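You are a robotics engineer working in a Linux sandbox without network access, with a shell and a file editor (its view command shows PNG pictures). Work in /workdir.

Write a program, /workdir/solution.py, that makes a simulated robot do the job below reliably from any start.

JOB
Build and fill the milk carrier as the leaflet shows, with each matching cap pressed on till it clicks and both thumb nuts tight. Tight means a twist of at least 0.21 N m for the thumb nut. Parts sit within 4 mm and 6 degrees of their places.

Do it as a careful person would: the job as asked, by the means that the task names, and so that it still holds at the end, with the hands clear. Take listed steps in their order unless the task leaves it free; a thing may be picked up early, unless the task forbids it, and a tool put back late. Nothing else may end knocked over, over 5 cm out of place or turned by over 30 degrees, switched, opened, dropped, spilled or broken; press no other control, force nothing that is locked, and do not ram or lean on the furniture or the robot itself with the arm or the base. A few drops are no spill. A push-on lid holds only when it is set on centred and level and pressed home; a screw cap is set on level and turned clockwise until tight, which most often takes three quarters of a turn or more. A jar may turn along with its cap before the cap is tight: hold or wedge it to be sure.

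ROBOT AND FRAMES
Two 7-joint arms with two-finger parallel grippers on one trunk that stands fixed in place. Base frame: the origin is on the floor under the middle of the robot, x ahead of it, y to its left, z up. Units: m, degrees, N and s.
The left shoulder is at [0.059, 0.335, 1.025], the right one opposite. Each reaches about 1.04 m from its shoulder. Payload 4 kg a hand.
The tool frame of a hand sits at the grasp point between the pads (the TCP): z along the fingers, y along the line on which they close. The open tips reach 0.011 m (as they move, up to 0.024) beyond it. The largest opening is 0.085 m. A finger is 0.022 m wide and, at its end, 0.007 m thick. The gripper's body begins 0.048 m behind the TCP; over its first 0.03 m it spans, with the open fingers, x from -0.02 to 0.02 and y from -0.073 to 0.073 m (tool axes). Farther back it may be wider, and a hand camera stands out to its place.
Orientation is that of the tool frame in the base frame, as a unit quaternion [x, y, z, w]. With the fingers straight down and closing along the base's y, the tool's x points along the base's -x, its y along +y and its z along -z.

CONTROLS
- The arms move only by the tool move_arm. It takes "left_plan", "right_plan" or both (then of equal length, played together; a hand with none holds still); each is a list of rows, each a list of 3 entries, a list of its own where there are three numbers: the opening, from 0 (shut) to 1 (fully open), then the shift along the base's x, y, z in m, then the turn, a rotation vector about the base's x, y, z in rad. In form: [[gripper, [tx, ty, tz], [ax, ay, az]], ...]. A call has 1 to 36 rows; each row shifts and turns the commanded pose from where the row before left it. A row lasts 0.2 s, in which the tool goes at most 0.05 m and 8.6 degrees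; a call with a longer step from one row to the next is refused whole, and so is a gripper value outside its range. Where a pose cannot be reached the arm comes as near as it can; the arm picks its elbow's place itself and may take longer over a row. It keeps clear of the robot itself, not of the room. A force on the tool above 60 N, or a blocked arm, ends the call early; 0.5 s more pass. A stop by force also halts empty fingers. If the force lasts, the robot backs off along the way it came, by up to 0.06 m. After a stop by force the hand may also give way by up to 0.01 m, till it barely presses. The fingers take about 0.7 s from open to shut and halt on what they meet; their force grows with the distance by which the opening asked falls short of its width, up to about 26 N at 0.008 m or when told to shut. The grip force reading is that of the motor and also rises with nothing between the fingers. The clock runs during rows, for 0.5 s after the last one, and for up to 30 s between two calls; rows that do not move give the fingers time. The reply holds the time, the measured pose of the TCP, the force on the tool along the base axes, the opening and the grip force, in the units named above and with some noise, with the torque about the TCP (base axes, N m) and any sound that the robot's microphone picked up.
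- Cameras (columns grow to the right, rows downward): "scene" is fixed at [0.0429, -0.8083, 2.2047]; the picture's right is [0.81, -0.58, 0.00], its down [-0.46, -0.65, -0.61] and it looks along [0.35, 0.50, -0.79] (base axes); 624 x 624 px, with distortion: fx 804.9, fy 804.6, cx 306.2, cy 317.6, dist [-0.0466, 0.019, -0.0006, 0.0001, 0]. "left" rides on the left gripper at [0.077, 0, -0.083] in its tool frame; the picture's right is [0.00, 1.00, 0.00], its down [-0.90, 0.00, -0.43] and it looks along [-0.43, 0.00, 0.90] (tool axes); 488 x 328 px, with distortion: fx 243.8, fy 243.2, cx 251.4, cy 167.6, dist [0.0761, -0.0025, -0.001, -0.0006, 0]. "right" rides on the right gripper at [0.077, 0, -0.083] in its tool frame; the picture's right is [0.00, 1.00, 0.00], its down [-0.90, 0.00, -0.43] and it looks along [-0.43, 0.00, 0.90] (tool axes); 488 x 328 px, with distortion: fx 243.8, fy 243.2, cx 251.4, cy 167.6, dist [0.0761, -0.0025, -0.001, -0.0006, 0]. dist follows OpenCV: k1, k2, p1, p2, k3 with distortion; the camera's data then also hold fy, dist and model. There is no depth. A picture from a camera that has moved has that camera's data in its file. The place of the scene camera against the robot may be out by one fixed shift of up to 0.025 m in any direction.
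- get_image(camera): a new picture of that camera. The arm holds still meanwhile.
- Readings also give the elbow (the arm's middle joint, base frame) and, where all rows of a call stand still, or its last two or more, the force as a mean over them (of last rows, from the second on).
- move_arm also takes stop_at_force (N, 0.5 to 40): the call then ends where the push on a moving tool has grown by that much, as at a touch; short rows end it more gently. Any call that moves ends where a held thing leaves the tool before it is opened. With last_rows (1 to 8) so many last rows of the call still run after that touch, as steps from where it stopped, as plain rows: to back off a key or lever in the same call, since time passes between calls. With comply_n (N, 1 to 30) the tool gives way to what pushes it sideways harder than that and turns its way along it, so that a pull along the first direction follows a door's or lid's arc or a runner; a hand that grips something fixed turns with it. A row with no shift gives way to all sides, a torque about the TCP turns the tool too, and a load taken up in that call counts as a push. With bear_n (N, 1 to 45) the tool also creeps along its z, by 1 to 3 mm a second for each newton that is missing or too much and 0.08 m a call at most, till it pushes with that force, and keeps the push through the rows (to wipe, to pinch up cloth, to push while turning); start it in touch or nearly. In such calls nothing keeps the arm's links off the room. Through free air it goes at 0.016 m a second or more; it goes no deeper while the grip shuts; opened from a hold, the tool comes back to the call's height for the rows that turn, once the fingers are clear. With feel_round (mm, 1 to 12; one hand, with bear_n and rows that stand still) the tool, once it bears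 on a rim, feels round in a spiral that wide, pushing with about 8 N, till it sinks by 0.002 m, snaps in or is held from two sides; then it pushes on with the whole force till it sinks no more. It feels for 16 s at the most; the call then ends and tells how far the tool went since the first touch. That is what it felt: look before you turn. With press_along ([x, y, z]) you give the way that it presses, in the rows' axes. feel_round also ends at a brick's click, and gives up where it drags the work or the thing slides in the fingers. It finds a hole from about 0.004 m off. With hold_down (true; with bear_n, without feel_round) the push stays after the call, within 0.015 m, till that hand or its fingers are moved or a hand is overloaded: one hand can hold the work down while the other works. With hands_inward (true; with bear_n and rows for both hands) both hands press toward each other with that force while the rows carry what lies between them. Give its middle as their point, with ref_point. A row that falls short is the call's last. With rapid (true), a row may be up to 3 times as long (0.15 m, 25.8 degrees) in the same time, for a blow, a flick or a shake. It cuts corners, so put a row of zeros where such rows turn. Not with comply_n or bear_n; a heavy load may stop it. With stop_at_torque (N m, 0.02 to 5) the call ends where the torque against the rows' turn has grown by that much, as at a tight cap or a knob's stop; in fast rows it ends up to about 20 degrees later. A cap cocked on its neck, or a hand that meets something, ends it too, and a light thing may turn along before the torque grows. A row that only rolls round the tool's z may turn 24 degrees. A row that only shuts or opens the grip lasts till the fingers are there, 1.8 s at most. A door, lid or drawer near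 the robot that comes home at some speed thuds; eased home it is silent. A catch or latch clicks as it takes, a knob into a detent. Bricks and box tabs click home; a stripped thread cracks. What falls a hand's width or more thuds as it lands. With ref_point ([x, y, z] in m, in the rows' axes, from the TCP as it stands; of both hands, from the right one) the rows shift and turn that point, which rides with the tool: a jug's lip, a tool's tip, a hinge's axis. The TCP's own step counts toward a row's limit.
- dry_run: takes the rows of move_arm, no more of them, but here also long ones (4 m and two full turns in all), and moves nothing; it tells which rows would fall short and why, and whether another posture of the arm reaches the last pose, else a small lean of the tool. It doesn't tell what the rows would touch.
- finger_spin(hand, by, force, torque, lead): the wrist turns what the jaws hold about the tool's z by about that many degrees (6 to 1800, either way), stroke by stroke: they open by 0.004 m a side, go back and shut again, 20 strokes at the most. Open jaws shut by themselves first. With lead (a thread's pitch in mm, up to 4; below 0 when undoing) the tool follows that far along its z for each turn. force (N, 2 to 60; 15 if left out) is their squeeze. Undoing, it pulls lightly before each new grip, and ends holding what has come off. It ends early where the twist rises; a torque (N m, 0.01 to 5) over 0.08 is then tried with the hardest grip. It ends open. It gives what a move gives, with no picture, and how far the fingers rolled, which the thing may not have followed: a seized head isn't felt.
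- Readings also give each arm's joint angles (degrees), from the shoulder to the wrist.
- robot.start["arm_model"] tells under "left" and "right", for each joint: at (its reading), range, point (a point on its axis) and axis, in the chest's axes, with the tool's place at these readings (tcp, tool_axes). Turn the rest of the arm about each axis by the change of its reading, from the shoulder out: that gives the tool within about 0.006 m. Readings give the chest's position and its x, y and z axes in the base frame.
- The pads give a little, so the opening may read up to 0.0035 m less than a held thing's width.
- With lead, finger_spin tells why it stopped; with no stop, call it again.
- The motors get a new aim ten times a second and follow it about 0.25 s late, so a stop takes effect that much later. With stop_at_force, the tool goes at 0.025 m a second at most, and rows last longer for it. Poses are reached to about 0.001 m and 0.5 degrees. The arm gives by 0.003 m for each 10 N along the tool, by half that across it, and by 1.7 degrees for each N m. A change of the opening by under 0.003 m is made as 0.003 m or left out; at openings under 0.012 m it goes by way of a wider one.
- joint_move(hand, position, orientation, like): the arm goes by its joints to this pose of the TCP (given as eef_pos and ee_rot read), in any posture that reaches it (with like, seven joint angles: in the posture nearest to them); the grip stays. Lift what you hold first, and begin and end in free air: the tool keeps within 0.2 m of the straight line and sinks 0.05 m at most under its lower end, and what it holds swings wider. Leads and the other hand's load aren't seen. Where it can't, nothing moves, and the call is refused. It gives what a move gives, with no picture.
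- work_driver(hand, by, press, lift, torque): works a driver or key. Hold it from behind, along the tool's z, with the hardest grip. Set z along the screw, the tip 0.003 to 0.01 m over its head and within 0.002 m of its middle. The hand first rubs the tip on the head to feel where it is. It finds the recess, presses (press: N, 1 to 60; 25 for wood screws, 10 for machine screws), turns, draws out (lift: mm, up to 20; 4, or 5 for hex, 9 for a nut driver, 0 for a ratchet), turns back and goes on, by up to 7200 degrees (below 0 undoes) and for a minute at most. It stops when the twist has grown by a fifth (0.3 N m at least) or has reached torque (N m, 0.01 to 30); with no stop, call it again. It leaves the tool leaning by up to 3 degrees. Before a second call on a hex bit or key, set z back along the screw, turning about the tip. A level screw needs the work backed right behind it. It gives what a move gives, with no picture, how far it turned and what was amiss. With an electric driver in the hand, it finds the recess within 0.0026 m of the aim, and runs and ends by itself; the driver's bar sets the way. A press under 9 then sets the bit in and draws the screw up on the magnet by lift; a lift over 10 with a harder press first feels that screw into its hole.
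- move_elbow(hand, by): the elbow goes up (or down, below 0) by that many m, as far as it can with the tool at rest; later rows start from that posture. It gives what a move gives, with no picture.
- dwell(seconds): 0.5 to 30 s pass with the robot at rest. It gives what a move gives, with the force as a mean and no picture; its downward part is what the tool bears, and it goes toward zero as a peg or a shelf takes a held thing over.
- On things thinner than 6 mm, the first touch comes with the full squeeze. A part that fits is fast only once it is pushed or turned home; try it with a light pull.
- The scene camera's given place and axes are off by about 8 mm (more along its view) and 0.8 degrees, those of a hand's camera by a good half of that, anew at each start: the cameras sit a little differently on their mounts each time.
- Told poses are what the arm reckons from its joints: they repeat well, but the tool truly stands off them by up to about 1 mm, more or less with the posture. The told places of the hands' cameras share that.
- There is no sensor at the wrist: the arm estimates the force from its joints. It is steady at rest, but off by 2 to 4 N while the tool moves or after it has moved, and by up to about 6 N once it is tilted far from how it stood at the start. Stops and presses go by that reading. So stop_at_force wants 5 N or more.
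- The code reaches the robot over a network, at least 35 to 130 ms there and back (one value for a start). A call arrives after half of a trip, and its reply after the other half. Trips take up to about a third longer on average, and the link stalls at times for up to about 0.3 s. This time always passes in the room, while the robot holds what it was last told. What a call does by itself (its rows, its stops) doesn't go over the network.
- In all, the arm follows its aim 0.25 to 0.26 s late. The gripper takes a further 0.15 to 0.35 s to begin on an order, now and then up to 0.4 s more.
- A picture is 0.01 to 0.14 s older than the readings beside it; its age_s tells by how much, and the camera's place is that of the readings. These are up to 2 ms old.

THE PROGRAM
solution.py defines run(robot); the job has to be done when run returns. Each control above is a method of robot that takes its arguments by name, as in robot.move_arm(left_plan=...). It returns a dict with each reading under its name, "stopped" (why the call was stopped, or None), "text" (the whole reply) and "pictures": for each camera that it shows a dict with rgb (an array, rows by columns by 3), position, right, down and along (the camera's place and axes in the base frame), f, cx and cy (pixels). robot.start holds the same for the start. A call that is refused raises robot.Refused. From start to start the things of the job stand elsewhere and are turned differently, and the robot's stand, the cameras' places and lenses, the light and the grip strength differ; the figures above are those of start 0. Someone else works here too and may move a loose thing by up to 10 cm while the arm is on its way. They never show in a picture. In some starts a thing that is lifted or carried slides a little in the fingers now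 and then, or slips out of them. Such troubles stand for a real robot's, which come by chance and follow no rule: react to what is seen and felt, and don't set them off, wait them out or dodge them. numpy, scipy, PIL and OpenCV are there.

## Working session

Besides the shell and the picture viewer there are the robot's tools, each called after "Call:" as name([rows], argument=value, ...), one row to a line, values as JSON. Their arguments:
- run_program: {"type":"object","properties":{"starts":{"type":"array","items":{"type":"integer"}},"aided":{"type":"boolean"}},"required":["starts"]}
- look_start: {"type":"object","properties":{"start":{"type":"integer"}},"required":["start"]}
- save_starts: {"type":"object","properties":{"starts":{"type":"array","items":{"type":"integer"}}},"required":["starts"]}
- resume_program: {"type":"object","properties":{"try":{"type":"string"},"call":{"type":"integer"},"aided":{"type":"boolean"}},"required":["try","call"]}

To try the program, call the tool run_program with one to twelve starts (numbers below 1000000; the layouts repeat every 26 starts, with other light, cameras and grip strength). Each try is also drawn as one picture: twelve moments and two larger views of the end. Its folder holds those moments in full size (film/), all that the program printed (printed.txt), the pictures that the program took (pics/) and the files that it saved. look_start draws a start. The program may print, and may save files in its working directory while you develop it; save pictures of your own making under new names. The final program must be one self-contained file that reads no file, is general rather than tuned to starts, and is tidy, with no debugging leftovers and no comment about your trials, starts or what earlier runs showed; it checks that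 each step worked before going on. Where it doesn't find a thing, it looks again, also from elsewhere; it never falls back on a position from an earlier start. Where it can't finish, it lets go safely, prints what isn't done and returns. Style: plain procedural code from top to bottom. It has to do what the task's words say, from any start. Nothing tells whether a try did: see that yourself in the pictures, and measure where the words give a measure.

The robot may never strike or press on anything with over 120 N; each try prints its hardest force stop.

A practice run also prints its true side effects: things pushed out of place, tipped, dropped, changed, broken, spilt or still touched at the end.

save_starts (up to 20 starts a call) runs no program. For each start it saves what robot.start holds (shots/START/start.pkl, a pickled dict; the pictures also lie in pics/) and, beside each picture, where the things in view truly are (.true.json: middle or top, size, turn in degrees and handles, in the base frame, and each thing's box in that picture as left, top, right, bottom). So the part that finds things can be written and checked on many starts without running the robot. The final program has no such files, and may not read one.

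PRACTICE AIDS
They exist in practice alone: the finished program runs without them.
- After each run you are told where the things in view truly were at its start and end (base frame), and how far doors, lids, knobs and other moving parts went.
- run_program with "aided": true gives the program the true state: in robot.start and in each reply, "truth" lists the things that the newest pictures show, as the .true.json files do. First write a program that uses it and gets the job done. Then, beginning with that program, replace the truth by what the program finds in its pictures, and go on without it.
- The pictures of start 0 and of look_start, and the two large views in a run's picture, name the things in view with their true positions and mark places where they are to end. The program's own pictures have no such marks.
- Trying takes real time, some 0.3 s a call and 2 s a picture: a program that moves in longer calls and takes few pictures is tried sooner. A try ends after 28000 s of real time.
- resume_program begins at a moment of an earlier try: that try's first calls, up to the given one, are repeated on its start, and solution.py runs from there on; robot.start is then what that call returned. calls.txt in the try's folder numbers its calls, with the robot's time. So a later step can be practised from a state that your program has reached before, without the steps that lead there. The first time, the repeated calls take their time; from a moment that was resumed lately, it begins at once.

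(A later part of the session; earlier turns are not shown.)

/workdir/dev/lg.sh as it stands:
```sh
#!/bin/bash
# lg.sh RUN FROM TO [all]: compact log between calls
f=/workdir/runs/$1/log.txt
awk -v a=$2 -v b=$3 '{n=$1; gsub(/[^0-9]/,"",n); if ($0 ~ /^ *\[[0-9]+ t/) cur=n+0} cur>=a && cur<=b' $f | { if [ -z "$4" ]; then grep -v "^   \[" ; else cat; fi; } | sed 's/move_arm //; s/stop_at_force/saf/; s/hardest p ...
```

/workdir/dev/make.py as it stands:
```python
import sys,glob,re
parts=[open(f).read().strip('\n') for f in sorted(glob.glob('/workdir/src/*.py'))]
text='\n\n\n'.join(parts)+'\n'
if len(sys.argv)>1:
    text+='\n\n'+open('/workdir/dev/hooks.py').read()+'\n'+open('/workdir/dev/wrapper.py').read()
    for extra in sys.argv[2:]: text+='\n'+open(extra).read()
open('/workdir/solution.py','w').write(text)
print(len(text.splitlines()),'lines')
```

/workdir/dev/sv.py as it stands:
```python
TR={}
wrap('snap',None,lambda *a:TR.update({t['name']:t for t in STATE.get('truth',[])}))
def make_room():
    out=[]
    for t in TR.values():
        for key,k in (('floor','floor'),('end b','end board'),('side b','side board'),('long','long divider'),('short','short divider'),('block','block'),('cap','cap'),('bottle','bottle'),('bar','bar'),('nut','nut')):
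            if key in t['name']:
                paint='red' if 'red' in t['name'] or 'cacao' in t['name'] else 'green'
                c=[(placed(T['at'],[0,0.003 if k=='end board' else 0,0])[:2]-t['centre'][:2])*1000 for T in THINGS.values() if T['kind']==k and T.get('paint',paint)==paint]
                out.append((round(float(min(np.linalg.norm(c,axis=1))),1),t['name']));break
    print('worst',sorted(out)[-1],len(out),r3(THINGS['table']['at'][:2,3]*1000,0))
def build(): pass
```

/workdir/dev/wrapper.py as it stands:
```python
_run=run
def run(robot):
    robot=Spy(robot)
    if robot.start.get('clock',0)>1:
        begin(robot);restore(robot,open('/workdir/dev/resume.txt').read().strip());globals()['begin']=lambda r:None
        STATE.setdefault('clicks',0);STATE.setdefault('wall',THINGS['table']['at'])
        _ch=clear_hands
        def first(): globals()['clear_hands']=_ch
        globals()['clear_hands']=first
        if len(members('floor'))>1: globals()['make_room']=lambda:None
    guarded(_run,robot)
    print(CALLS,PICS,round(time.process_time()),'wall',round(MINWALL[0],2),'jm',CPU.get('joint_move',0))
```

Call:
run_program(starts=[141,145,146,148,149,150,151,152,153,154,155,156], aided=true)

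```text
start 141: the program ran to its end; ended at 93 s after 38 calls; force stops 0; side effects: none; picture: runs/037_start141/film.png
truly, at the start (base frame, m): carrier floor middle [0.687, 0.031, 0.844], turned -93.0 degrees; end board middle [0.758, 0.435, 0.835], turned -96.0 degrees; side board middle [0.749, 0.345, 0.78], turned -6.0 degrees; short divider middle [0.738, 0.239, 0.775], turned -96.0 degrees; freezer block middle [0.686, -0.182, 0.792], turned 25.0 degrees; end board middle [0.753, 0.387, 0.835], turned -96.0 degrees; side board middle [0.745, 0.311, 0.78], turned -6.0 degrees; short divider middle [0.735, 0.207, 0.775], turned -96.0 degrees; freezer block middle [0.541, -0.103, 0.792], turned -167.0 degrees; long divider middle [0.742, 0.275, 0.775], turned -6.0 degrees; handle bar middle [0.84, 0.031, 0.748], turned -77.0 degrees; plain milk bottle middle [0.792, -0.214, 0.81], turned -178.0 degrees; cacao milk bottle middle [0.865, -0.336, 0.81], turned -51.0 degrees; cacao milk bottle middle [0.541, 0.008, 0.81], turned -25.0 degrees; plain milk bottle middle [0.584, -0.342, 0.81], turned -58.0 degrees; thumb nut middle [0.608, -0.269, 0.748], turned 97.0 degrees
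truly, at the end (base frame, m): carrier floor middle [0.687, 0.031, 0.844], turned -93.0 degrees; end board middle [0.758, 0.435, 0.835], turned -96.0 degrees; side board middle [0.749, 0.345, 0.78], turned -6.0 degrees; short divider middle [0.738, 0.239, 0.775], turned -96.0 degrees; freezer block middle [0.686, -0.182, 0.792], turned 25.0 degrees; end board middle [0.753, 0.387, 0.835], turned -96.0 degrees; side board middle [0.745, 0.311, 0.78], turned -6.0 degrees; short divider middle [0.735, 0.207, 0.775], turned -96.0 degrees; freezer block middle [0.541, -0.103, 0.792], turned -167.0 degrees; long divider middle [0.742, 0.275, 0.775], turned -6.0 degrees; handle bar middle [0.84, 0.031, 0.748], turned -77.0 degrees; plain milk bottle middle [0.792, -0.214, 0.81], turned -178.0 degrees; cacao milk bottle middle [0.865, -0.336, 0.81], turned -51.0 degrees; cacao milk bottle middle [0.541, 0.008, 0.81], turned -25.0 degrees; plain milk bottle middle [0.584, -0.342, 0.81], turned -58.0 degrees; thumb nut middle [0.608, -0.269, 0.748], turned 97.0 degrees
worst (1.5, 'thumb nut') 10 [485.0, 581.0]
[38] [15] 31 wall 0.16 jm 0

start 145: the program ran to its end; ended at 64 s after 30 calls; force stops 0; side effects: none; picture: runs/037_start145/film.png
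truly, at the start (base frame, m): carrier floor middle [0.624, 0.441, 0.844], turned -45.0 degrees; end board middle [0.356, 0.735, 0.835], turned -44.0 degrees; side board middle [0.421, 0.672, 0.78], turned 46.0 degrees; short divider middle [0.497, 0.597, 0.775], turned -44.0 degrees; freezer block middle [0.578, 0.309, 0.792], turned -149.0 degrees; end board middle [0.39, 0.702, 0.835], turned -44.0 degrees; side board middle [0.445, 0.648, 0.78], turned 46.0 degrees; short divider middle [0.52, 0.575, 0.775], turned -44.0 degrees; freezer block middle [0.666, 0.151, 0.792], turned -158.0 degrees; long divider middle [0.471, 0.623, 0.775], turned 46.0 degrees; handle bar middle [0.699, 0.6, 0.748], turned -49.0 degrees; plain milk bottle middle [0.743, 0.2, 0.81], turned 163.0 degrees; cacao milk bottle middle [0.937, 0.211, 0.81], turned -48.0 degrees; cacao milk bottle middle [0.782, 0.067, 0.81], turned -141.0 degrees; plain milk bottle middle [0.874, 0.394, 0.81], turned -179.0 degrees; thumb nut middle [0.692, 0.274, 0.748], turned -35.0 degrees
truly, at the end (base frame, m): carrier floor middle [0.624, 0.441, 0.844], turned -45.0 degrees; end board middle [0.356, 0.735, 0.835], turned -44.0 degrees; side board middle [0.421, 0.672, 0.78], turned 46.0 degrees; short divider middle [0.497, 0.597, 0.775], turned -44.0 degrees; freezer block middle [0.578, 0.309, 0.792], turned -149.0 degrees; end board middle [0.39, 0.702, 0.835], turned -44.0 degrees; side board middle [0.445, 0.648, 0.78], turned 46.0 degrees; short divider middle [0.52, 0.575, 0.775], turned -44.0 degrees; freezer block middle [0.666, 0.151, 0.792], turned -158.0 degrees; long divider middle [0.471, 0.623, 0.775], turned 46.0 degrees; handle bar middle [0.699, 0.6, 0.748], turned -49.0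 degrees; plain milk bottle middle [0.743, 0.2, 0.81], turned 163.0 degrees; cacao milk bottle middle [0.937, 0.211, 0.81], turned -48.0 degrees; cacao milk bottle middle [0.782, 0.067, 0.81], turned -141.0 degrees; plain milk bottle middle [0.874, 0.394, 0.81], turned -179.0 degrees; thumb nut middle [0.692, 0.274, 0.748], turned -35.0 degrees
worst (1.4, 'freezer block') 10 [73.0, 681.0]
[30] [12] 21 wall 0.23 jm 0

start 146: the program ran to its end; ended at 90 s after 39 calls; force stops 0; side effects: none; picture: runs/037_start146/film.png
truly, at the start (base frame, m): carrier floor middle [0.703, -0.08, 0.844], turned -90.0 degrees; end board middle [0.747, 0.322, 0.835], turned -92.0 degrees; side board middle [0.744, 0.231, 0.78], turned -2.0 degrees; short divider middle [0.74, 0.125, 0.775], turned -92.0 degrees; freezer block middle [0.544, -0.058, 0.792], turned -81.0 degrees; end board middle [0.745, 0.274, 0.835], turned -92.0 degrees; side board middle [0.742, 0.197, 0.78], turned -2.0 degrees; short divider middle [0.739, 0.093, 0.775], turned -92.0 degrees; freezer block middle [0.784, -0.379, 0.792], turned -34.0 degrees; long divider middle [0.741, 0.161, 0.775], turned -2.0 degrees; handle bar middle [0.824, -0.184, 0.748], turned 92.0 degrees; plain milk bottle middle [0.833, -0.468, 0.81], turned -127.0 degrees; cacao milk bottle middle [0.747, -0.297, 0.81], turned 73.0 degrees; cacao milk bottle middle [0.694, -0.376, 0.81], turned -177.0 degrees; plain milk bottle middle [0.554, -0.409, 0.81], turned 178.0 degrees; thumb nut middle [0.572, -0.307, 0.748], turned -45.0 degrees
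truly, at the end (base frame, m): carrier floor middle [0.703, -0.08, 0.844], turned -90.0 degrees; end board middle [0.747, 0.322, 0.835], turned -92.0 degrees; side board middle [0.744, 0.231, 0.78], turned -2.0 degrees; short divider middle [0.74, 0.125, 0.775], turned -92.0 degrees; freezer block middle [0.544, -0.058, 0.792], turned -81.0 degrees; end board middle [0.745, 0.274, 0.835], turned -92.0 degrees; side board middle [0.742, 0.197, 0.78], turned -2.0 degrees; short divider middle [0.739, 0.093, 0.775], turned -92.0 degrees; freezer block middle [0.784, -0.379, 0.792], turned -34.0 degrees; long divider middle [0.741, 0.161, 0.775], turned -2.0 degrees; handle bar middle [0.824, -0.184, 0.748], turned 92.0 degrees; plain milk bottle middle [0.833, -0.468, 0.81], turned -127.0 degrees; cacao milk bottle middle [0.747, -0.297, 0.81], turned 73.0 degrees; cacao milk bottle middle [0.694, -0.376, 0.81], turned -177.0 degrees; plain milk bottle middle [0.554, -0.409, 0.81], turned 178.0 degrees; thumb nut middle [0.572, -0.307, 0.748], turned -45.0 degrees
worst (1.2, 'cacao milk bottle') 10 [483.0, 480.0]
[39] [15] 29 wall 0.11 jm 0

start 148: the program ran to its end; ended at 90 s after 40 calls; force stops 0; side effects: none; picture: runs/037_start148/film.png
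truly, at the start (base frame, m): carrier floor middle [0.668, -0.097, 0.844], turned -85.0 degrees; end board middle [0.7, 0.347, 0.835], turned -82.0 degrees; side board middle [0.713, 0.257, 0.78], turned 8.0 degrees; short divider middle [0.728, 0.152, 0.775], turned -82.0 degrees; freezer block middle [0.581, -0.333, 0.792], turned -153.0 degrees; end board middle [0.707, 0.299, 0.835], turned -82.0 degrees; side board middle [0.718, 0.223, 0.78], turned 8.0 degrees; short divider middle [0.733, 0.12, 0.775], turned -82.0 degrees; freezer block middle [0.515, -0.272, 0.792], turned 168.0 degrees; long divider middle [0.723, 0.187, 0.775], turned 8.0 degrees; handle bar middle [0.884, -0.136, 0.748], turned 89.0 degrees; plain milk bottle middle [0.758, -0.436, 0.81], turned 65.0 degrees; cacao milk bottle middle [0.657, -0.454, 0.81], turned 53.0 degrees; cacao milk bottle middle [0.503, -0.189, 0.81], turned 69.0 degrees; plain milk bottle middle [0.537, -0.416, 0.81], turned -79.0 degrees; thumb nut middle [0.552, 0.24, 0.748], turned 46.0 degrees
truly, at the end (base frame, m): carrier floor middle [0.668, -0.097, 0.844], turned -85.0 degrees; end board middle [0.7, 0.347, 0.835], turned -82.0 degrees; side board middle [0.713, 0.257, 0.78], turned 8.0 degrees; short divider middle [0.728, 0.152, 0.775], turned -82.0 degrees; freezer block middle [0.581, -0.333, 0.792], turned -153.0 degrees; end board middle [0.707, 0.299, 0.835], turned -82.0 degrees; side board middle [0.718, 0.223, 0.78], turned 8.0 degrees; short divider middle [0.733, 0.12, 0.775], turned -82.0 degrees; freezer block middle [0.515, -0.272, 0.792], turned 168.0 degrees; long divider middle [0.723, 0.187, 0.775], turned 8.0 degrees; handle bar middle [0.884, -0.136, 0.748], turned 89.0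 degrees; plain milk bottle middle [0.758, -0.436, 0.81], turned 65.0 degrees; cacao milk bottle middle [0.657, -0.454, 0.81], turned 53.0 degrees; cacao milk bottle middle [0.503, -0.189, 0.81], turned 69.0 degrees; plain milk bottle middle [0.537, -0.416, 0.81], turned -79.0 degrees; thumb nut middle [0.552, 0.24, 0.748], turned 46.0 degrees
worst (1.9, 'thumb nut') 10 [487.0, 482.0]
[40] [15] 30 wall 0.14 jm 0

start 149: the program ran to its end; ended at 59 s after 31 calls; force stops 0; side effects: none; picture: runs/037_start149/film.png
truly, at the start (base frame, m): carrier floor middle [0.396, -0.601, 0.844], turned -131.0 degrees; end board middle [0.698, -0.332, 0.835], turned -135.0 degrees; side board middle [0.634, -0.397, 0.78], turned -45.0 degrees; short divider middle [0.559, -0.472, 0.775], turned -135.0 degrees; freezer block middle [0.187, -0.695, 0.792], turned 137.0 degrees; end board middle [0.664, -0.366, 0.835], turned -135.0 degrees; side board middle [0.61, -0.421, 0.78], turned -45.0 degrees; short divider middle [0.537, -0.495, 0.775], turned -135.0 degrees; freezer block middle [0.211, -0.945, 0.792], turned -120.0 degrees; long divider middle [0.585, -0.446, 0.775], turned -45.0 degrees; handle bar middle [0.525, -0.709, 0.748], turned -134.0 degrees; plain milk bottle middle [0.353, -0.812, 0.81], turned -23.0 degrees; cacao milk bottle middle [0.128, -0.624, 0.81], turned -24.0 degrees; cacao milk bottle middle [0.306, -0.927, 0.81], turned -149.0 degrees; plain milk bottle middle [0.075, -0.692, 0.81], turned 29.0 degrees; thumb nut middle [0.268, -0.723, 0.748], turned -126.0 degrees
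truly, at the end (base frame, m): carrier floor middle [0.396, -0.601, 0.844], turned -131.0 degrees; end board middle [0.698, -0.332, 0.835], turned -135.0 degrees; side board middle [0.634, -0.397, 0.78], turned -45.0 degrees; short divider middle [0.559, -0.472, 0.775], turned -135.0 degrees; freezer block middle [0.187, -0.695, 0.792], turned 137.0 degrees; end board middle [0.664, -0.366, 0.835], turned -135.0 degrees; side board middle [0.61, -0.421, 0.78], turned -45.0 degrees; short divider middle [0.537, -0.495, 0.775], turned -135.0 degrees; freezer block middle [0.211, -0.945, 0.792], turned -120.0 degrees; long divider middle [0.585, -0.446, 0.775], turned -45.0 degrees; handle bar middle [0.525, -0.709, 0.748], turned -134.0 degrees; plain milk bottle middle [0.353, -0.812, 0.81], turned -23.0 degrees; cacao milk bottle middle [0.128, -0.624, 0.81], turned -24.0 degrees; cacao milk bottle middle [0.306, -0.927, 0.81], turned -149.0 degrees; plain milk bottle middle [0.075, -0.692, 0.81], turned 29.0 degrees; thumb nut middle [0.268, -0.723, 0.748], turned -126.0 degrees
worst (2.1, 'plain milk bottle') 10 [647.0, -37.0]
[31] [12] 20 wall 0.2 jm 0

start 150: the program ran to its end; ended at 123 s after 58 calls; force stops 0; side effects: none; picture: runs/037_start150/film.png
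truly, at the start (base frame, m): carrier floor middle [0.703, 0.02, 0.844], turned -90.0 degrees; end board middle [0.725, 0.423, 0.835], turned -93.0 degrees; side board middle [0.721, 0.332, 0.78], turned -3.0 degrees; short divider middle [0.716, 0.226, 0.775], turned -93.0 degrees; freezer block middle [0.634, -0.153, 0.792], turned 163.0 degrees; end board middle [0.723, 0.375, 0.835], turned -93.0 degrees; side board middle [0.719, 0.298, 0.78], turned -3.0 degrees; short divider middle [0.714, 0.194, 0.775], turned -93.0 degrees; freezer block middle [0.704, -0.366, 0.792], turned 45.0 degrees; long divider middle [0.717, 0.262, 0.775], turned -3.0 degrees; handle bar middle [0.833, 0.021, 0.748], turned -81.0 degrees; plain milk bottle middle [0.65, -0.239, 0.81], turned 21.0 degrees; cacao milk bottle middle [0.554, -0.211, 0.81], turned -52.0 degrees; cacao milk bottle middle [0.745, -0.207, 0.81], turned -125.0 degrees; plain milk bottle middle [0.562, -0.312, 0.81], turned 92.0 degrees; thumb nut middle [0.552, -0.082, 0.748], turned -114.0 degrees
truly, at the end (base frame, m): carrier floor middle [0.703, 0.02, 0.844], turned -90.0 degrees; end board middle [0.725, 0.423, 0.835], turned -93.0 degrees; side board middle [0.721, 0.332, 0.78], turned -3.0 degrees; short divider middle [0.716, 0.226, 0.775], turned -93.0 degrees; freezer block middle [0.634, -0.153, 0.792], turned 163.0 degrees; end board middle [0.723, 0.375, 0.835], turned -93.0 degrees; side board middle [0.719, 0.298, 0.78], turned -3.0 degrees; short divider middle [0.714, 0.194, 0.775], turned -93.0 degrees; freezer block middle [0.704, -0.366, 0.792], turned 45.0 degrees; long divider middle [0.717, 0.262, 0.775], turned -3.0 degrees; handle bar middle [0.833, 0.021, 0.748], turned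 -81.0 degrees; plain milk bottle middle [0.65, -0.239, 0.81], turned 21.0 degrees; cacao milk bottle middle [0.554, -0.211, 0.81], turned -52.0 degrees; cacao milk bottle middle [0.745, -0.207, 0.81], turned -125.0 degrees; plain milk bottle middle [0.562, -0.312, 0.81], turned 92.0 degrees; thumb nut middle [0.552, -0.082, 0.748], turned -114.0 degrees
worst (1.2, 'freezer block') 10 [485.0, 600.0]
[58] [23] 34 wall 0.14 jm 0

start 151: the program ran to its end; ended at 89 s after 38 calls; force stops 0; side effects: none; picture: runs/037_start151/film.png
truly, at the start (base frame, m): carrier floor middle [0.72, 0.1, 0.844], turned -91.0 degrees; end board middle [0.738, 0.528, 0.835], turned -92.0 degrees; side board middle [0.735, 0.438, 0.78], turned -2.0 degrees; short divider middle [0.731, 0.332, 0.775], turned -92.0 degrees; freezer block middle [0.826, -0.262, 0.792], turned -64.0 degrees; end board middle [0.736, 0.481, 0.835], turned -92.0 degrees; side board middle [0.734, 0.404, 0.78], turned -2.0 degrees; short divider middle [0.73, 0.3, 0.775], turned -92.0 degrees; freezer block middle [0.561, 0.197, 0.792], turned 89.0 degrees; long divider middle [0.733, 0.368, 0.775], turned -2.0 degrees; handle bar middle [0.849, 0.113, 0.748], turned -97.0 degrees; plain milk bottle middle [0.573, -0.105, 0.81], turned -75.0 degrees; cacao milk bottle middle [0.721, -0.085, 0.81], turned 94.0 degrees; cacao milk bottle middle [0.73, -0.18, 0.81], turned -50.0 degrees; plain milk bottle middle [0.567, -0.195, 0.81], turned -60.0 degrees; thumb nut middle [0.56, 0.111, 0.748], turned 56.0 degrees
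truly, at the end (base frame, m): carrier floor middle [0.72, 0.1, 0.844], turned -91.0 degrees; end board middle [0.738, 0.528, 0.835], turned -92.0 degrees; side board middle [0.735, 0.438, 0.78], turned -2.0 degrees; short divider middle [0.731, 0.332, 0.775], turned -92.0 degrees; freezer block middle [0.826, -0.262, 0.792], turned -64.0 degrees; end board middle [0.736, 0.481, 0.835], turned -92.0 degrees; side board middle [0.734, 0.404, 0.78], turned -2.0 degrees; short divider middle [0.73, 0.3, 0.775], turned -92.0 degrees; freezer block middle [0.561, 0.197, 0.792], turned 89.0 degrees; long divider middle [0.733, 0.368, 0.775], turned -2.0 degrees; handle bar middle [0.849, 0.113, 0.748], turned -97.0 degrees; plain milk bottle middle [0.573, -0.105, 0.81], turned -75.0 degrees; cacao milk bottle middle [0.721, -0.085, 0.81], turned 94.0 degrees; cacao milk bottle middle [0.73, -0.18, 0.81], turned -50.0 degrees; plain milk bottle middle [0.567, -0.195, 0.81], turned -60.0 degrees; thumb nut middle [0.56, 0.111, 0.748], turned 56.0 degrees
worst (1.9, 'thumb nut') 10 [483.0, 681.0]
[38] [15] 30 wall 0.12 jm 0

start 152: the program ran to its end; ended at 61 s after 29 calls; force stops 0; side effects: none; picture: runs/037_start152/film.png
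truly, at the start (base frame, m): carrier floor middle [0.426, -0.626, 0.844], turned -141.0 degrees; end board middle [0.715, -0.335, 0.835], turned -134.0 degrees; side board middle [0.652, -0.4, 0.78], turned -44.0 degrees; short divider middle [0.577, -0.475, 0.775], turned -134.0 degrees; freezer block middle [0.294, -0.537, 0.792], turned 4.0 degrees; end board middle [0.682, -0.369, 0.835], turned -134.0 degrees; side board middle [0.628, -0.424, 0.78], turned -44.0 degrees; short divider middle [0.555, -0.498, 0.775], turned -134.0 degrees; freezer block middle [0.087, -0.765, 0.792], turned -104.0 degrees; long divider middle [0.603, -0.45, 0.775], turned -44.0 degrees; handle bar middle [0.63, -0.653, 0.748], turned 42.0 degrees; plain milk bottle middle [0.295, -0.93, 0.81], turned -27.0 degrees; cacao milk bottle middle [0.211, -0.676, 0.81], turned -118.0 degrees; cacao milk bottle middle [0.386, -0.869, 0.81], turned 163.0 degrees; plain milk bottle middle [0.276, -0.764, 0.81], turned -140.0 degrees; thumb nut middle [0.518, -0.761, 0.748], turned 31.0 degrees
truly, at the end (base frame, m): carrier floor middle [0.426, -0.626, 0.844], turned -141.0 degrees; end board middle [0.715, -0.335, 0.835], turned -134.0 degrees; side board middle [0.652, -0.4, 0.78], turned -44.0 degrees; short divider middle [0.577, -0.475, 0.775], turned -134.0 degrees; freezer block middle [0.294, -0.537, 0.792], turned 4.0 degrees; end board middle [0.682, -0.369, 0.835], turned -134.0 degrees; side board middle [0.628, -0.424, 0.78], turned -44.0 degrees; short divider middle [0.555, -0.498, 0.775], turned -134.0 degrees; freezer block middle [0.087, -0.765, 0.792], turned -104.0 degrees; long divider middle [0.603, -0.45, 0.775], turned -44.0 degrees; handle bar middle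 [0.63, -0.653, 0.748], turned 42.0 degrees; plain milk bottle middle [0.295, -0.93, 0.81], turned -27.0 degrees; cacao milk bottle middle [0.211, -0.676, 0.81], turned -118.0 degrees; cacao milk bottle middle [0.386, -0.869, 0.81], turned 163.0 degrees; plain milk bottle middle [0.276, -0.764, 0.81], turned -140.0 degrees; thumb nut middle [0.518, -0.761, 0.748], turned 31.0 degrees
worst (2.0, 'freezer block') 10 [681.0, -73.0]
[29] [12] 20 wall 0.14 jm 0

start 153: the program ran to its end; ended at 61 s after 31 calls; force stops 0; side effects: none; picture: runs/037_start153/film.png
truly, at the start (base frame, m): carrier floor middle [0.403, -0.612, 0.844], turned -132.0 degrees; end board middle [0.71, -0.328, 0.835], turned -136.0 degrees; side board middle [0.645, -0.391, 0.78], turned -46.0 degrees; short divider middle [0.569, -0.465, 0.775], turned -136.0 degrees; freezer block middle [0.047, -0.711, 0.792], turned 133.0 degrees; end board middle [0.675, -0.361, 0.835], turned -136.0 degrees; side board middle [0.62, -0.415, 0.78], turned -46.0 degrees; short divider middle [0.546, -0.488, 0.775], turned -136.0 degrees; freezer block middle [0.249, -0.539, 0.792], turned -167.0 degrees; long divider middle [0.595, -0.44, 0.775], turned -46.0 degrees; handle bar middle [0.506, -0.726, 0.748], turned -146.0 degrees; plain milk bottle middle [0.359, -0.824, 0.81], turned -10.0 degrees; cacao milk bottle middle [0.181, -0.84, 0.81], turned 116.0 degrees; cacao milk bottle middle [0.265, -0.767, 0.81], turned 101.0 degrees; plain milk bottle middle [0.097, -0.769, 0.81], turned 10.0 degrees; thumb nut middle [0.133, -0.656, 0.748], turned -33.0 degrees
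truly, at the end (base frame, m): carrier floor middle [0.403, -0.612, 0.844], turned -132.0 degrees; end board middle [0.71, -0.328, 0.835], turned -136.0 degrees; side board middle [0.645, -0.391, 0.78], turned -46.0 degrees; short divider middle [0.569, -0.465, 0.775], turned -136.0 degrees; freezer block middle [0.047, -0.711, 0.792], turned 133.0 degrees; end board middle [0.675, -0.361, 0.835], turned -136.0 degrees; side board middle [0.62, -0.415, 0.78], turned -46.0 degrees; short divider middle [0.546, -0.488, 0.775], turned -136.0 degrees; freezer block middle [0.249, -0.539, 0.792], turned -167.0 degrees; long divider middle [0.595, -0.44, 0.775], turned -46.0 degrees; handle bar middle [0.506, -0.726, 0.748], turned -146.0 degrees; plain milk bottle middle [0.359, -0.824, 0.81], turned -10.0 degrees; cacao milk bottle middle [0.181, -0.84, 0.81], turned 116.0 degrees; cacao milk bottle middle [0.265, -0.767, 0.81], turned 101.0 degrees; plain milk bottle middle [0.097, -0.769, 0.81], turned 10.0 degrees; thumb nut middle [0.133, -0.656, 0.748], turned -33.0 degrees
worst (0.9, 'plain milk bottle') 10 [647.0, -37.0]
[31] [12] 19 wall 0.21 jm 0

start 154: the program ran to its end; ended at 102 s after 40 calls; force stops 0; side effects: none; picture: runs/037_start154/film.png
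truly, at the start (base frame, m): carrier floor middle [0.706, 0.017, 0.844], turned -97.0 degrees; end board middle [0.708, 0.43, 0.835], turned -90.0 degrees; side board middle [0.708, 0.339, 0.78], turned 0.0 degrees; short divider middle [0.708, 0.233, 0.775], turned -90.0 degrees; freezer block middle [0.587, -0.197, 0.792], turned 30.0 degrees; end board middle [0.708, 0.382, 0.835], turned -90.0 degrees; side board middle [0.708, 0.305, 0.78], turned 0.0 degrees; short divider middle [0.708, 0.201, 0.775], turned -90.0 degrees; freezer block middle [0.506, 0.039, 0.792], turned -5.0 degrees; long divider middle [0.708, 0.269, 0.775], turned 0.0 degrees; handle bar middle [0.839, 0.03, 0.748], turned -88.0 degrees; plain milk bottle middle [0.748, -0.196, 0.81], turned -109.0 degrees; cacao milk bottle middle [0.781, -0.3, 0.81], turned 177.0 degrees; cacao milk bottle middle [0.553, -0.346, 0.81], turned 26.0 degrees; plain milk bottle middle [0.653, -0.298, 0.81], turned 99.0 degrees; thumb nut middle [0.568, -0.018, 0.748], turned 76.0 degrees
truly, at the end (base frame, m): carrier floor middle [0.706, 0.017, 0.844], turned -97.0 degrees; end board middle [0.708, 0.43, 0.835], turned -90.0 degrees; side board middle [0.708, 0.339, 0.78], turned 0.0 degrees; short divider middle [0.708, 0.233, 0.775], turned -90.0 degrees; freezer block middle [0.587, -0.197, 0.792], turned 30.0 degrees; end board middle [0.708, 0.382, 0.835], turned -90.0 degrees; side board middle [0.708, 0.305, 0.78], turned 0.0 degrees; short divider middle [0.708, 0.201, 0.775], turned -90.0 degrees; freezer block middle [0.506, 0.039, 0.792], turned -5.0 degrees; long divider middle [0.708, 0.269, 0.775], turned 0.0 degrees; handle bar middle [0.839, 0.03, 0.748], turned -88.0 degrees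; plain milk bottle middle [0.748, -0.196, 0.81], turned -109.0 degrees; cacao milk bottle middle [0.781, -0.3, 0.81], turned 177.0 degrees; cacao milk bottle middle [0.553, -0.346, 0.81], turned 26.0 degrees; plain milk bottle middle [0.653, -0.298, 0.81], turned 99.0 degrees; thumb nut middle [0.568, -0.018, 0.748], turned 76.0 degrees
worst (1.4, 'freezer block') 10 [484.0, 580.0]
[40] [16] 37 wall 0.06 jm 0

start 155: the program ran to its end; ended at 58 s after 30 calls; force stops 0; side effects: none; picture: runs/037_start155/film.png
truly, at the start (base frame, m): carrier floor middle [0.415, -0.576, 0.844], turned -138.0 degrees; end board middle [0.699, -0.303, 0.835], turned -135.0 degrees; side board middle [0.634, -0.367, 0.78], turned -45.0 degrees; short divider middle [0.559, -0.442, 0.775], turned -135.0 degrees; freezer block middle [0.142, -0.776, 0.792], turned 31.0 degrees; end board middle [0.665, -0.337, 0.835], turned -135.0 degrees; side board middle [0.61, -0.391, 0.78], turned -45.0 degrees; short divider middle [0.537, -0.465, 0.775], turned -135.0 degrees; freezer block middle [0.018, -0.759, 0.792], turned 107.0 degrees; long divider middle [0.585, -0.416, 0.775], turned -45.0 degrees; handle bar middle [0.588, -0.623, 0.748], turned -142.0 degrees; plain milk bottle middle [0.217, -0.636, 0.81], turned 58.0 degrees; cacao milk bottle middle [0.276, -0.765, 0.81], turned -70.0 degrees; cacao milk bottle middle [0.306, -0.875, 0.81], turned -145.0 degrees; plain milk bottle middle [0.16, -0.876, 0.81], turned -164.0 degrees; thumb nut middle [0.369, -0.376, 0.748], turned 11.0 degrees
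truly, at the end (base frame, m): carrier floor middle [0.415, -0.576, 0.844], turned -138.0 degrees; end board middle [0.699, -0.303, 0.835], turned -135.0 degrees; side board middle [0.634, -0.367, 0.78], turned -45.0 degrees; short divider middle [0.559, -0.442, 0.775], turned -135.0 degrees; freezer block middle [0.142, -0.776, 0.792], turned 31.0 degrees; end board middle [0.665, -0.337, 0.835], turned -135.0 degrees; side board middle [0.61, -0.391, 0.78], turned -45.0 degrees; short divider middle [0.537, -0.465, 0.775], turned -135.0 degrees; freezer block middle [0.018, -0.759, 0.792], turned 107.0 degrees; long divider middle [0.585, -0.416, 0.775], turned -45.0 degrees; handle bar middle [0.588, -0.623, 0.748], turned -142.0 degrees; plain milk bottle middle [0.217, -0.636, 0.81], turned 58.0 degrees; cacao milk bottle middle [0.276, -0.765, 0.81], turned -70.0 degrees; cacao milk bottle middle [0.306, -0.875, 0.81], turned -145.0 degrees; plain milk bottle middle [0.16, -0.876, 0.81], turned -164.0 degrees; thumb nut middle [0.369, -0.376, 0.748], turned 11.0 degrees
worst (0.7, 'thumb nut') 10 [648.0, -37.0]
[30] [12] 20 wall 0.2 jm 0

start 156: the program ran to its end; ended at 90 s after 38 calls; force stops 0; side effects: none; picture: runs/037_start156/film.png
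truly, at the start (base frame, m): carrier floor middle [0.697, 0.019, 0.844], turned -92.0 degrees; end board middle [0.756, 0.425, 0.835], turned -91.0 degrees; side board middle [0.753, 0.334, 0.78], turned -1.0 degrees; short divider middle [0.751, 0.228, 0.775], turned -91.0 degrees; freezer block middle [0.607, -0.35, 0.792], turned 117.0 degrees; end board middle [0.754, 0.377, 0.835], turned -91.0 degrees; side board middle [0.752, 0.3, 0.78], turned -1.0 degrees; short divider middle [0.75, 0.196, 0.775], turned -91.0 degrees; freezer block middle [0.765, -0.275, 0.792], turned -89.0 degrees; long divider middle [0.751, 0.264, 0.775], turned -1.0 degrees; handle bar middle [0.826, 0.037, 0.748], turned -89.0 degrees; plain milk bottle middle [0.693, -0.352, 0.81], turned 51.0 degrees; cacao milk bottle middle [0.706, -0.207, 0.81], turned 111.0 degrees; cacao milk bottle middle [0.617, -0.241, 0.81], turned 54.0 degrees; plain milk bottle middle [0.804, -0.158, 0.81], turned -90.0 degrees; thumb nut middle [0.549, -0.106, 0.748], turned -88.0 degrees
truly, at the end (base frame, m): carrier floor middle [0.697, 0.019, 0.844], turned -92.0 degrees; end board middle [0.756, 0.425, 0.835], turned -91.0 degrees; side board middle [0.753, 0.334, 0.78], turned -1.0 degrees; short divider middle [0.751, 0.228, 0.775], turned -91.0 degrees; freezer block middle [0.607, -0.35, 0.792], turned 117.0 degrees; end board middle [0.754, 0.377, 0.835], turned -91.0 degrees; side board middle [0.752, 0.3, 0.78], turned -1.0 degrees; short divider middle [0.75, 0.196, 0.775], turned -91.0 degrees; freezer block middle [0.765, -0.275, 0.792], turned -89.0 degrees; long divider middle [0.751, 0.264, 0.775], turned -1.0 degrees; handle bar middle [0.826, 0.037, 0.748], turned -89.0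 degrees; plain milk bottle middle [0.693, -0.352, 0.81], turned 51.0 degrees; cacao milk bottle middle [0.706, -0.207, 0.81], turned 111.0 degrees; cacao milk bottle middle [0.617, -0.241, 0.81], turned 54.0 degrees; plain milk bottle middle [0.804, -0.158, 0.81], turned -90.0 degrees; thumb nut middle [0.549, -0.106, 0.748], turned -88.0 degrees
worst (1.4, 'long divider') 10 [486.0, 582.0]
[38] [15] 32 wall 0.11 jm 0
```

```bash
cd /workdir; dev/lg.sh 037_start150 0 60 | cut -c1-150; grep -n "wall 0.0" runs/037_start154/log.txt | cut -c1-170;  dev/lg.sh 037_start154 0 24 | cut -c1-150; grep -h "search table" runs/*_start{20,46,150}/log.txt | head
```

```text
[17 t35 p7] mounts [[1.4,-0.8,11.4,4.1,6.6,4.7],[1,-1.4,-2.8,0.7,1.8,3.7]]
[17 t35 p7] search rack 1 [[718,263]] 7.8s
[22 t54 p9] search table 1 [[485,600]] 2.3s
[36 t73 p15] search leaflet 1 [[907,-72]] 3.3s
[36 t73 p15] search block 2 [[634,-153],[703,-367]] 0.9s
[36 t73 p15] search bottle 4 [[745,-207],[553,-211],[649,-239]] 1.1s
[36 t73 p15] search bar 1 [[833,21]] 7.5s
[36 t73 p15] search cap 4 [[597,528],[544,188],[518,289],[516,32]] 1.1s
[36 t73 p15] search nut 2 [[838,-147],[552,-82]] 0.7s
[56 t117 p23] search bottle 1 [[561,-312]] 1.3s
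[57 t120 p23] CHECKPOINT 57 survey
8:   [13 t29] move_arm left 10 {} pos[453.9, 228.2, 1039.4] F[0.1, -0.8, -1.0] op0.0 j[-4, 16, -24, 90, 6, 75, -6] ez1.43 wall 0.09  
16:   [23 t59] move_arm left 7 {} pos[571.1, 379.8, 1082.1] F[-1.1, -0.9, -1.1] op0.0 j[-19, 11, -14, 94, 0, 50, 6] ez1.44 wall 0.06  
[19 t38 p8] mounts [[-3.2,3.2,-5.2,-2.6,-0.3,5.3],[0.2,-1.7,8.3,-1.5,3.4,-4.9]]
[19 t38 p8] search rack 1 [[708,268]] 9.3s
[24 t59 p10] search table 1 [[484,580]] 2.5s
[22 t54 p9] search table 1 [[485.0, 600.0]] 2.3sgrep: runs/*_start46/log.txt: No such file or directory
```

```bash
cd /workdir; cp -r src bak/src_038; python3 dev/make.py dev
```

```text
2713 lines
```

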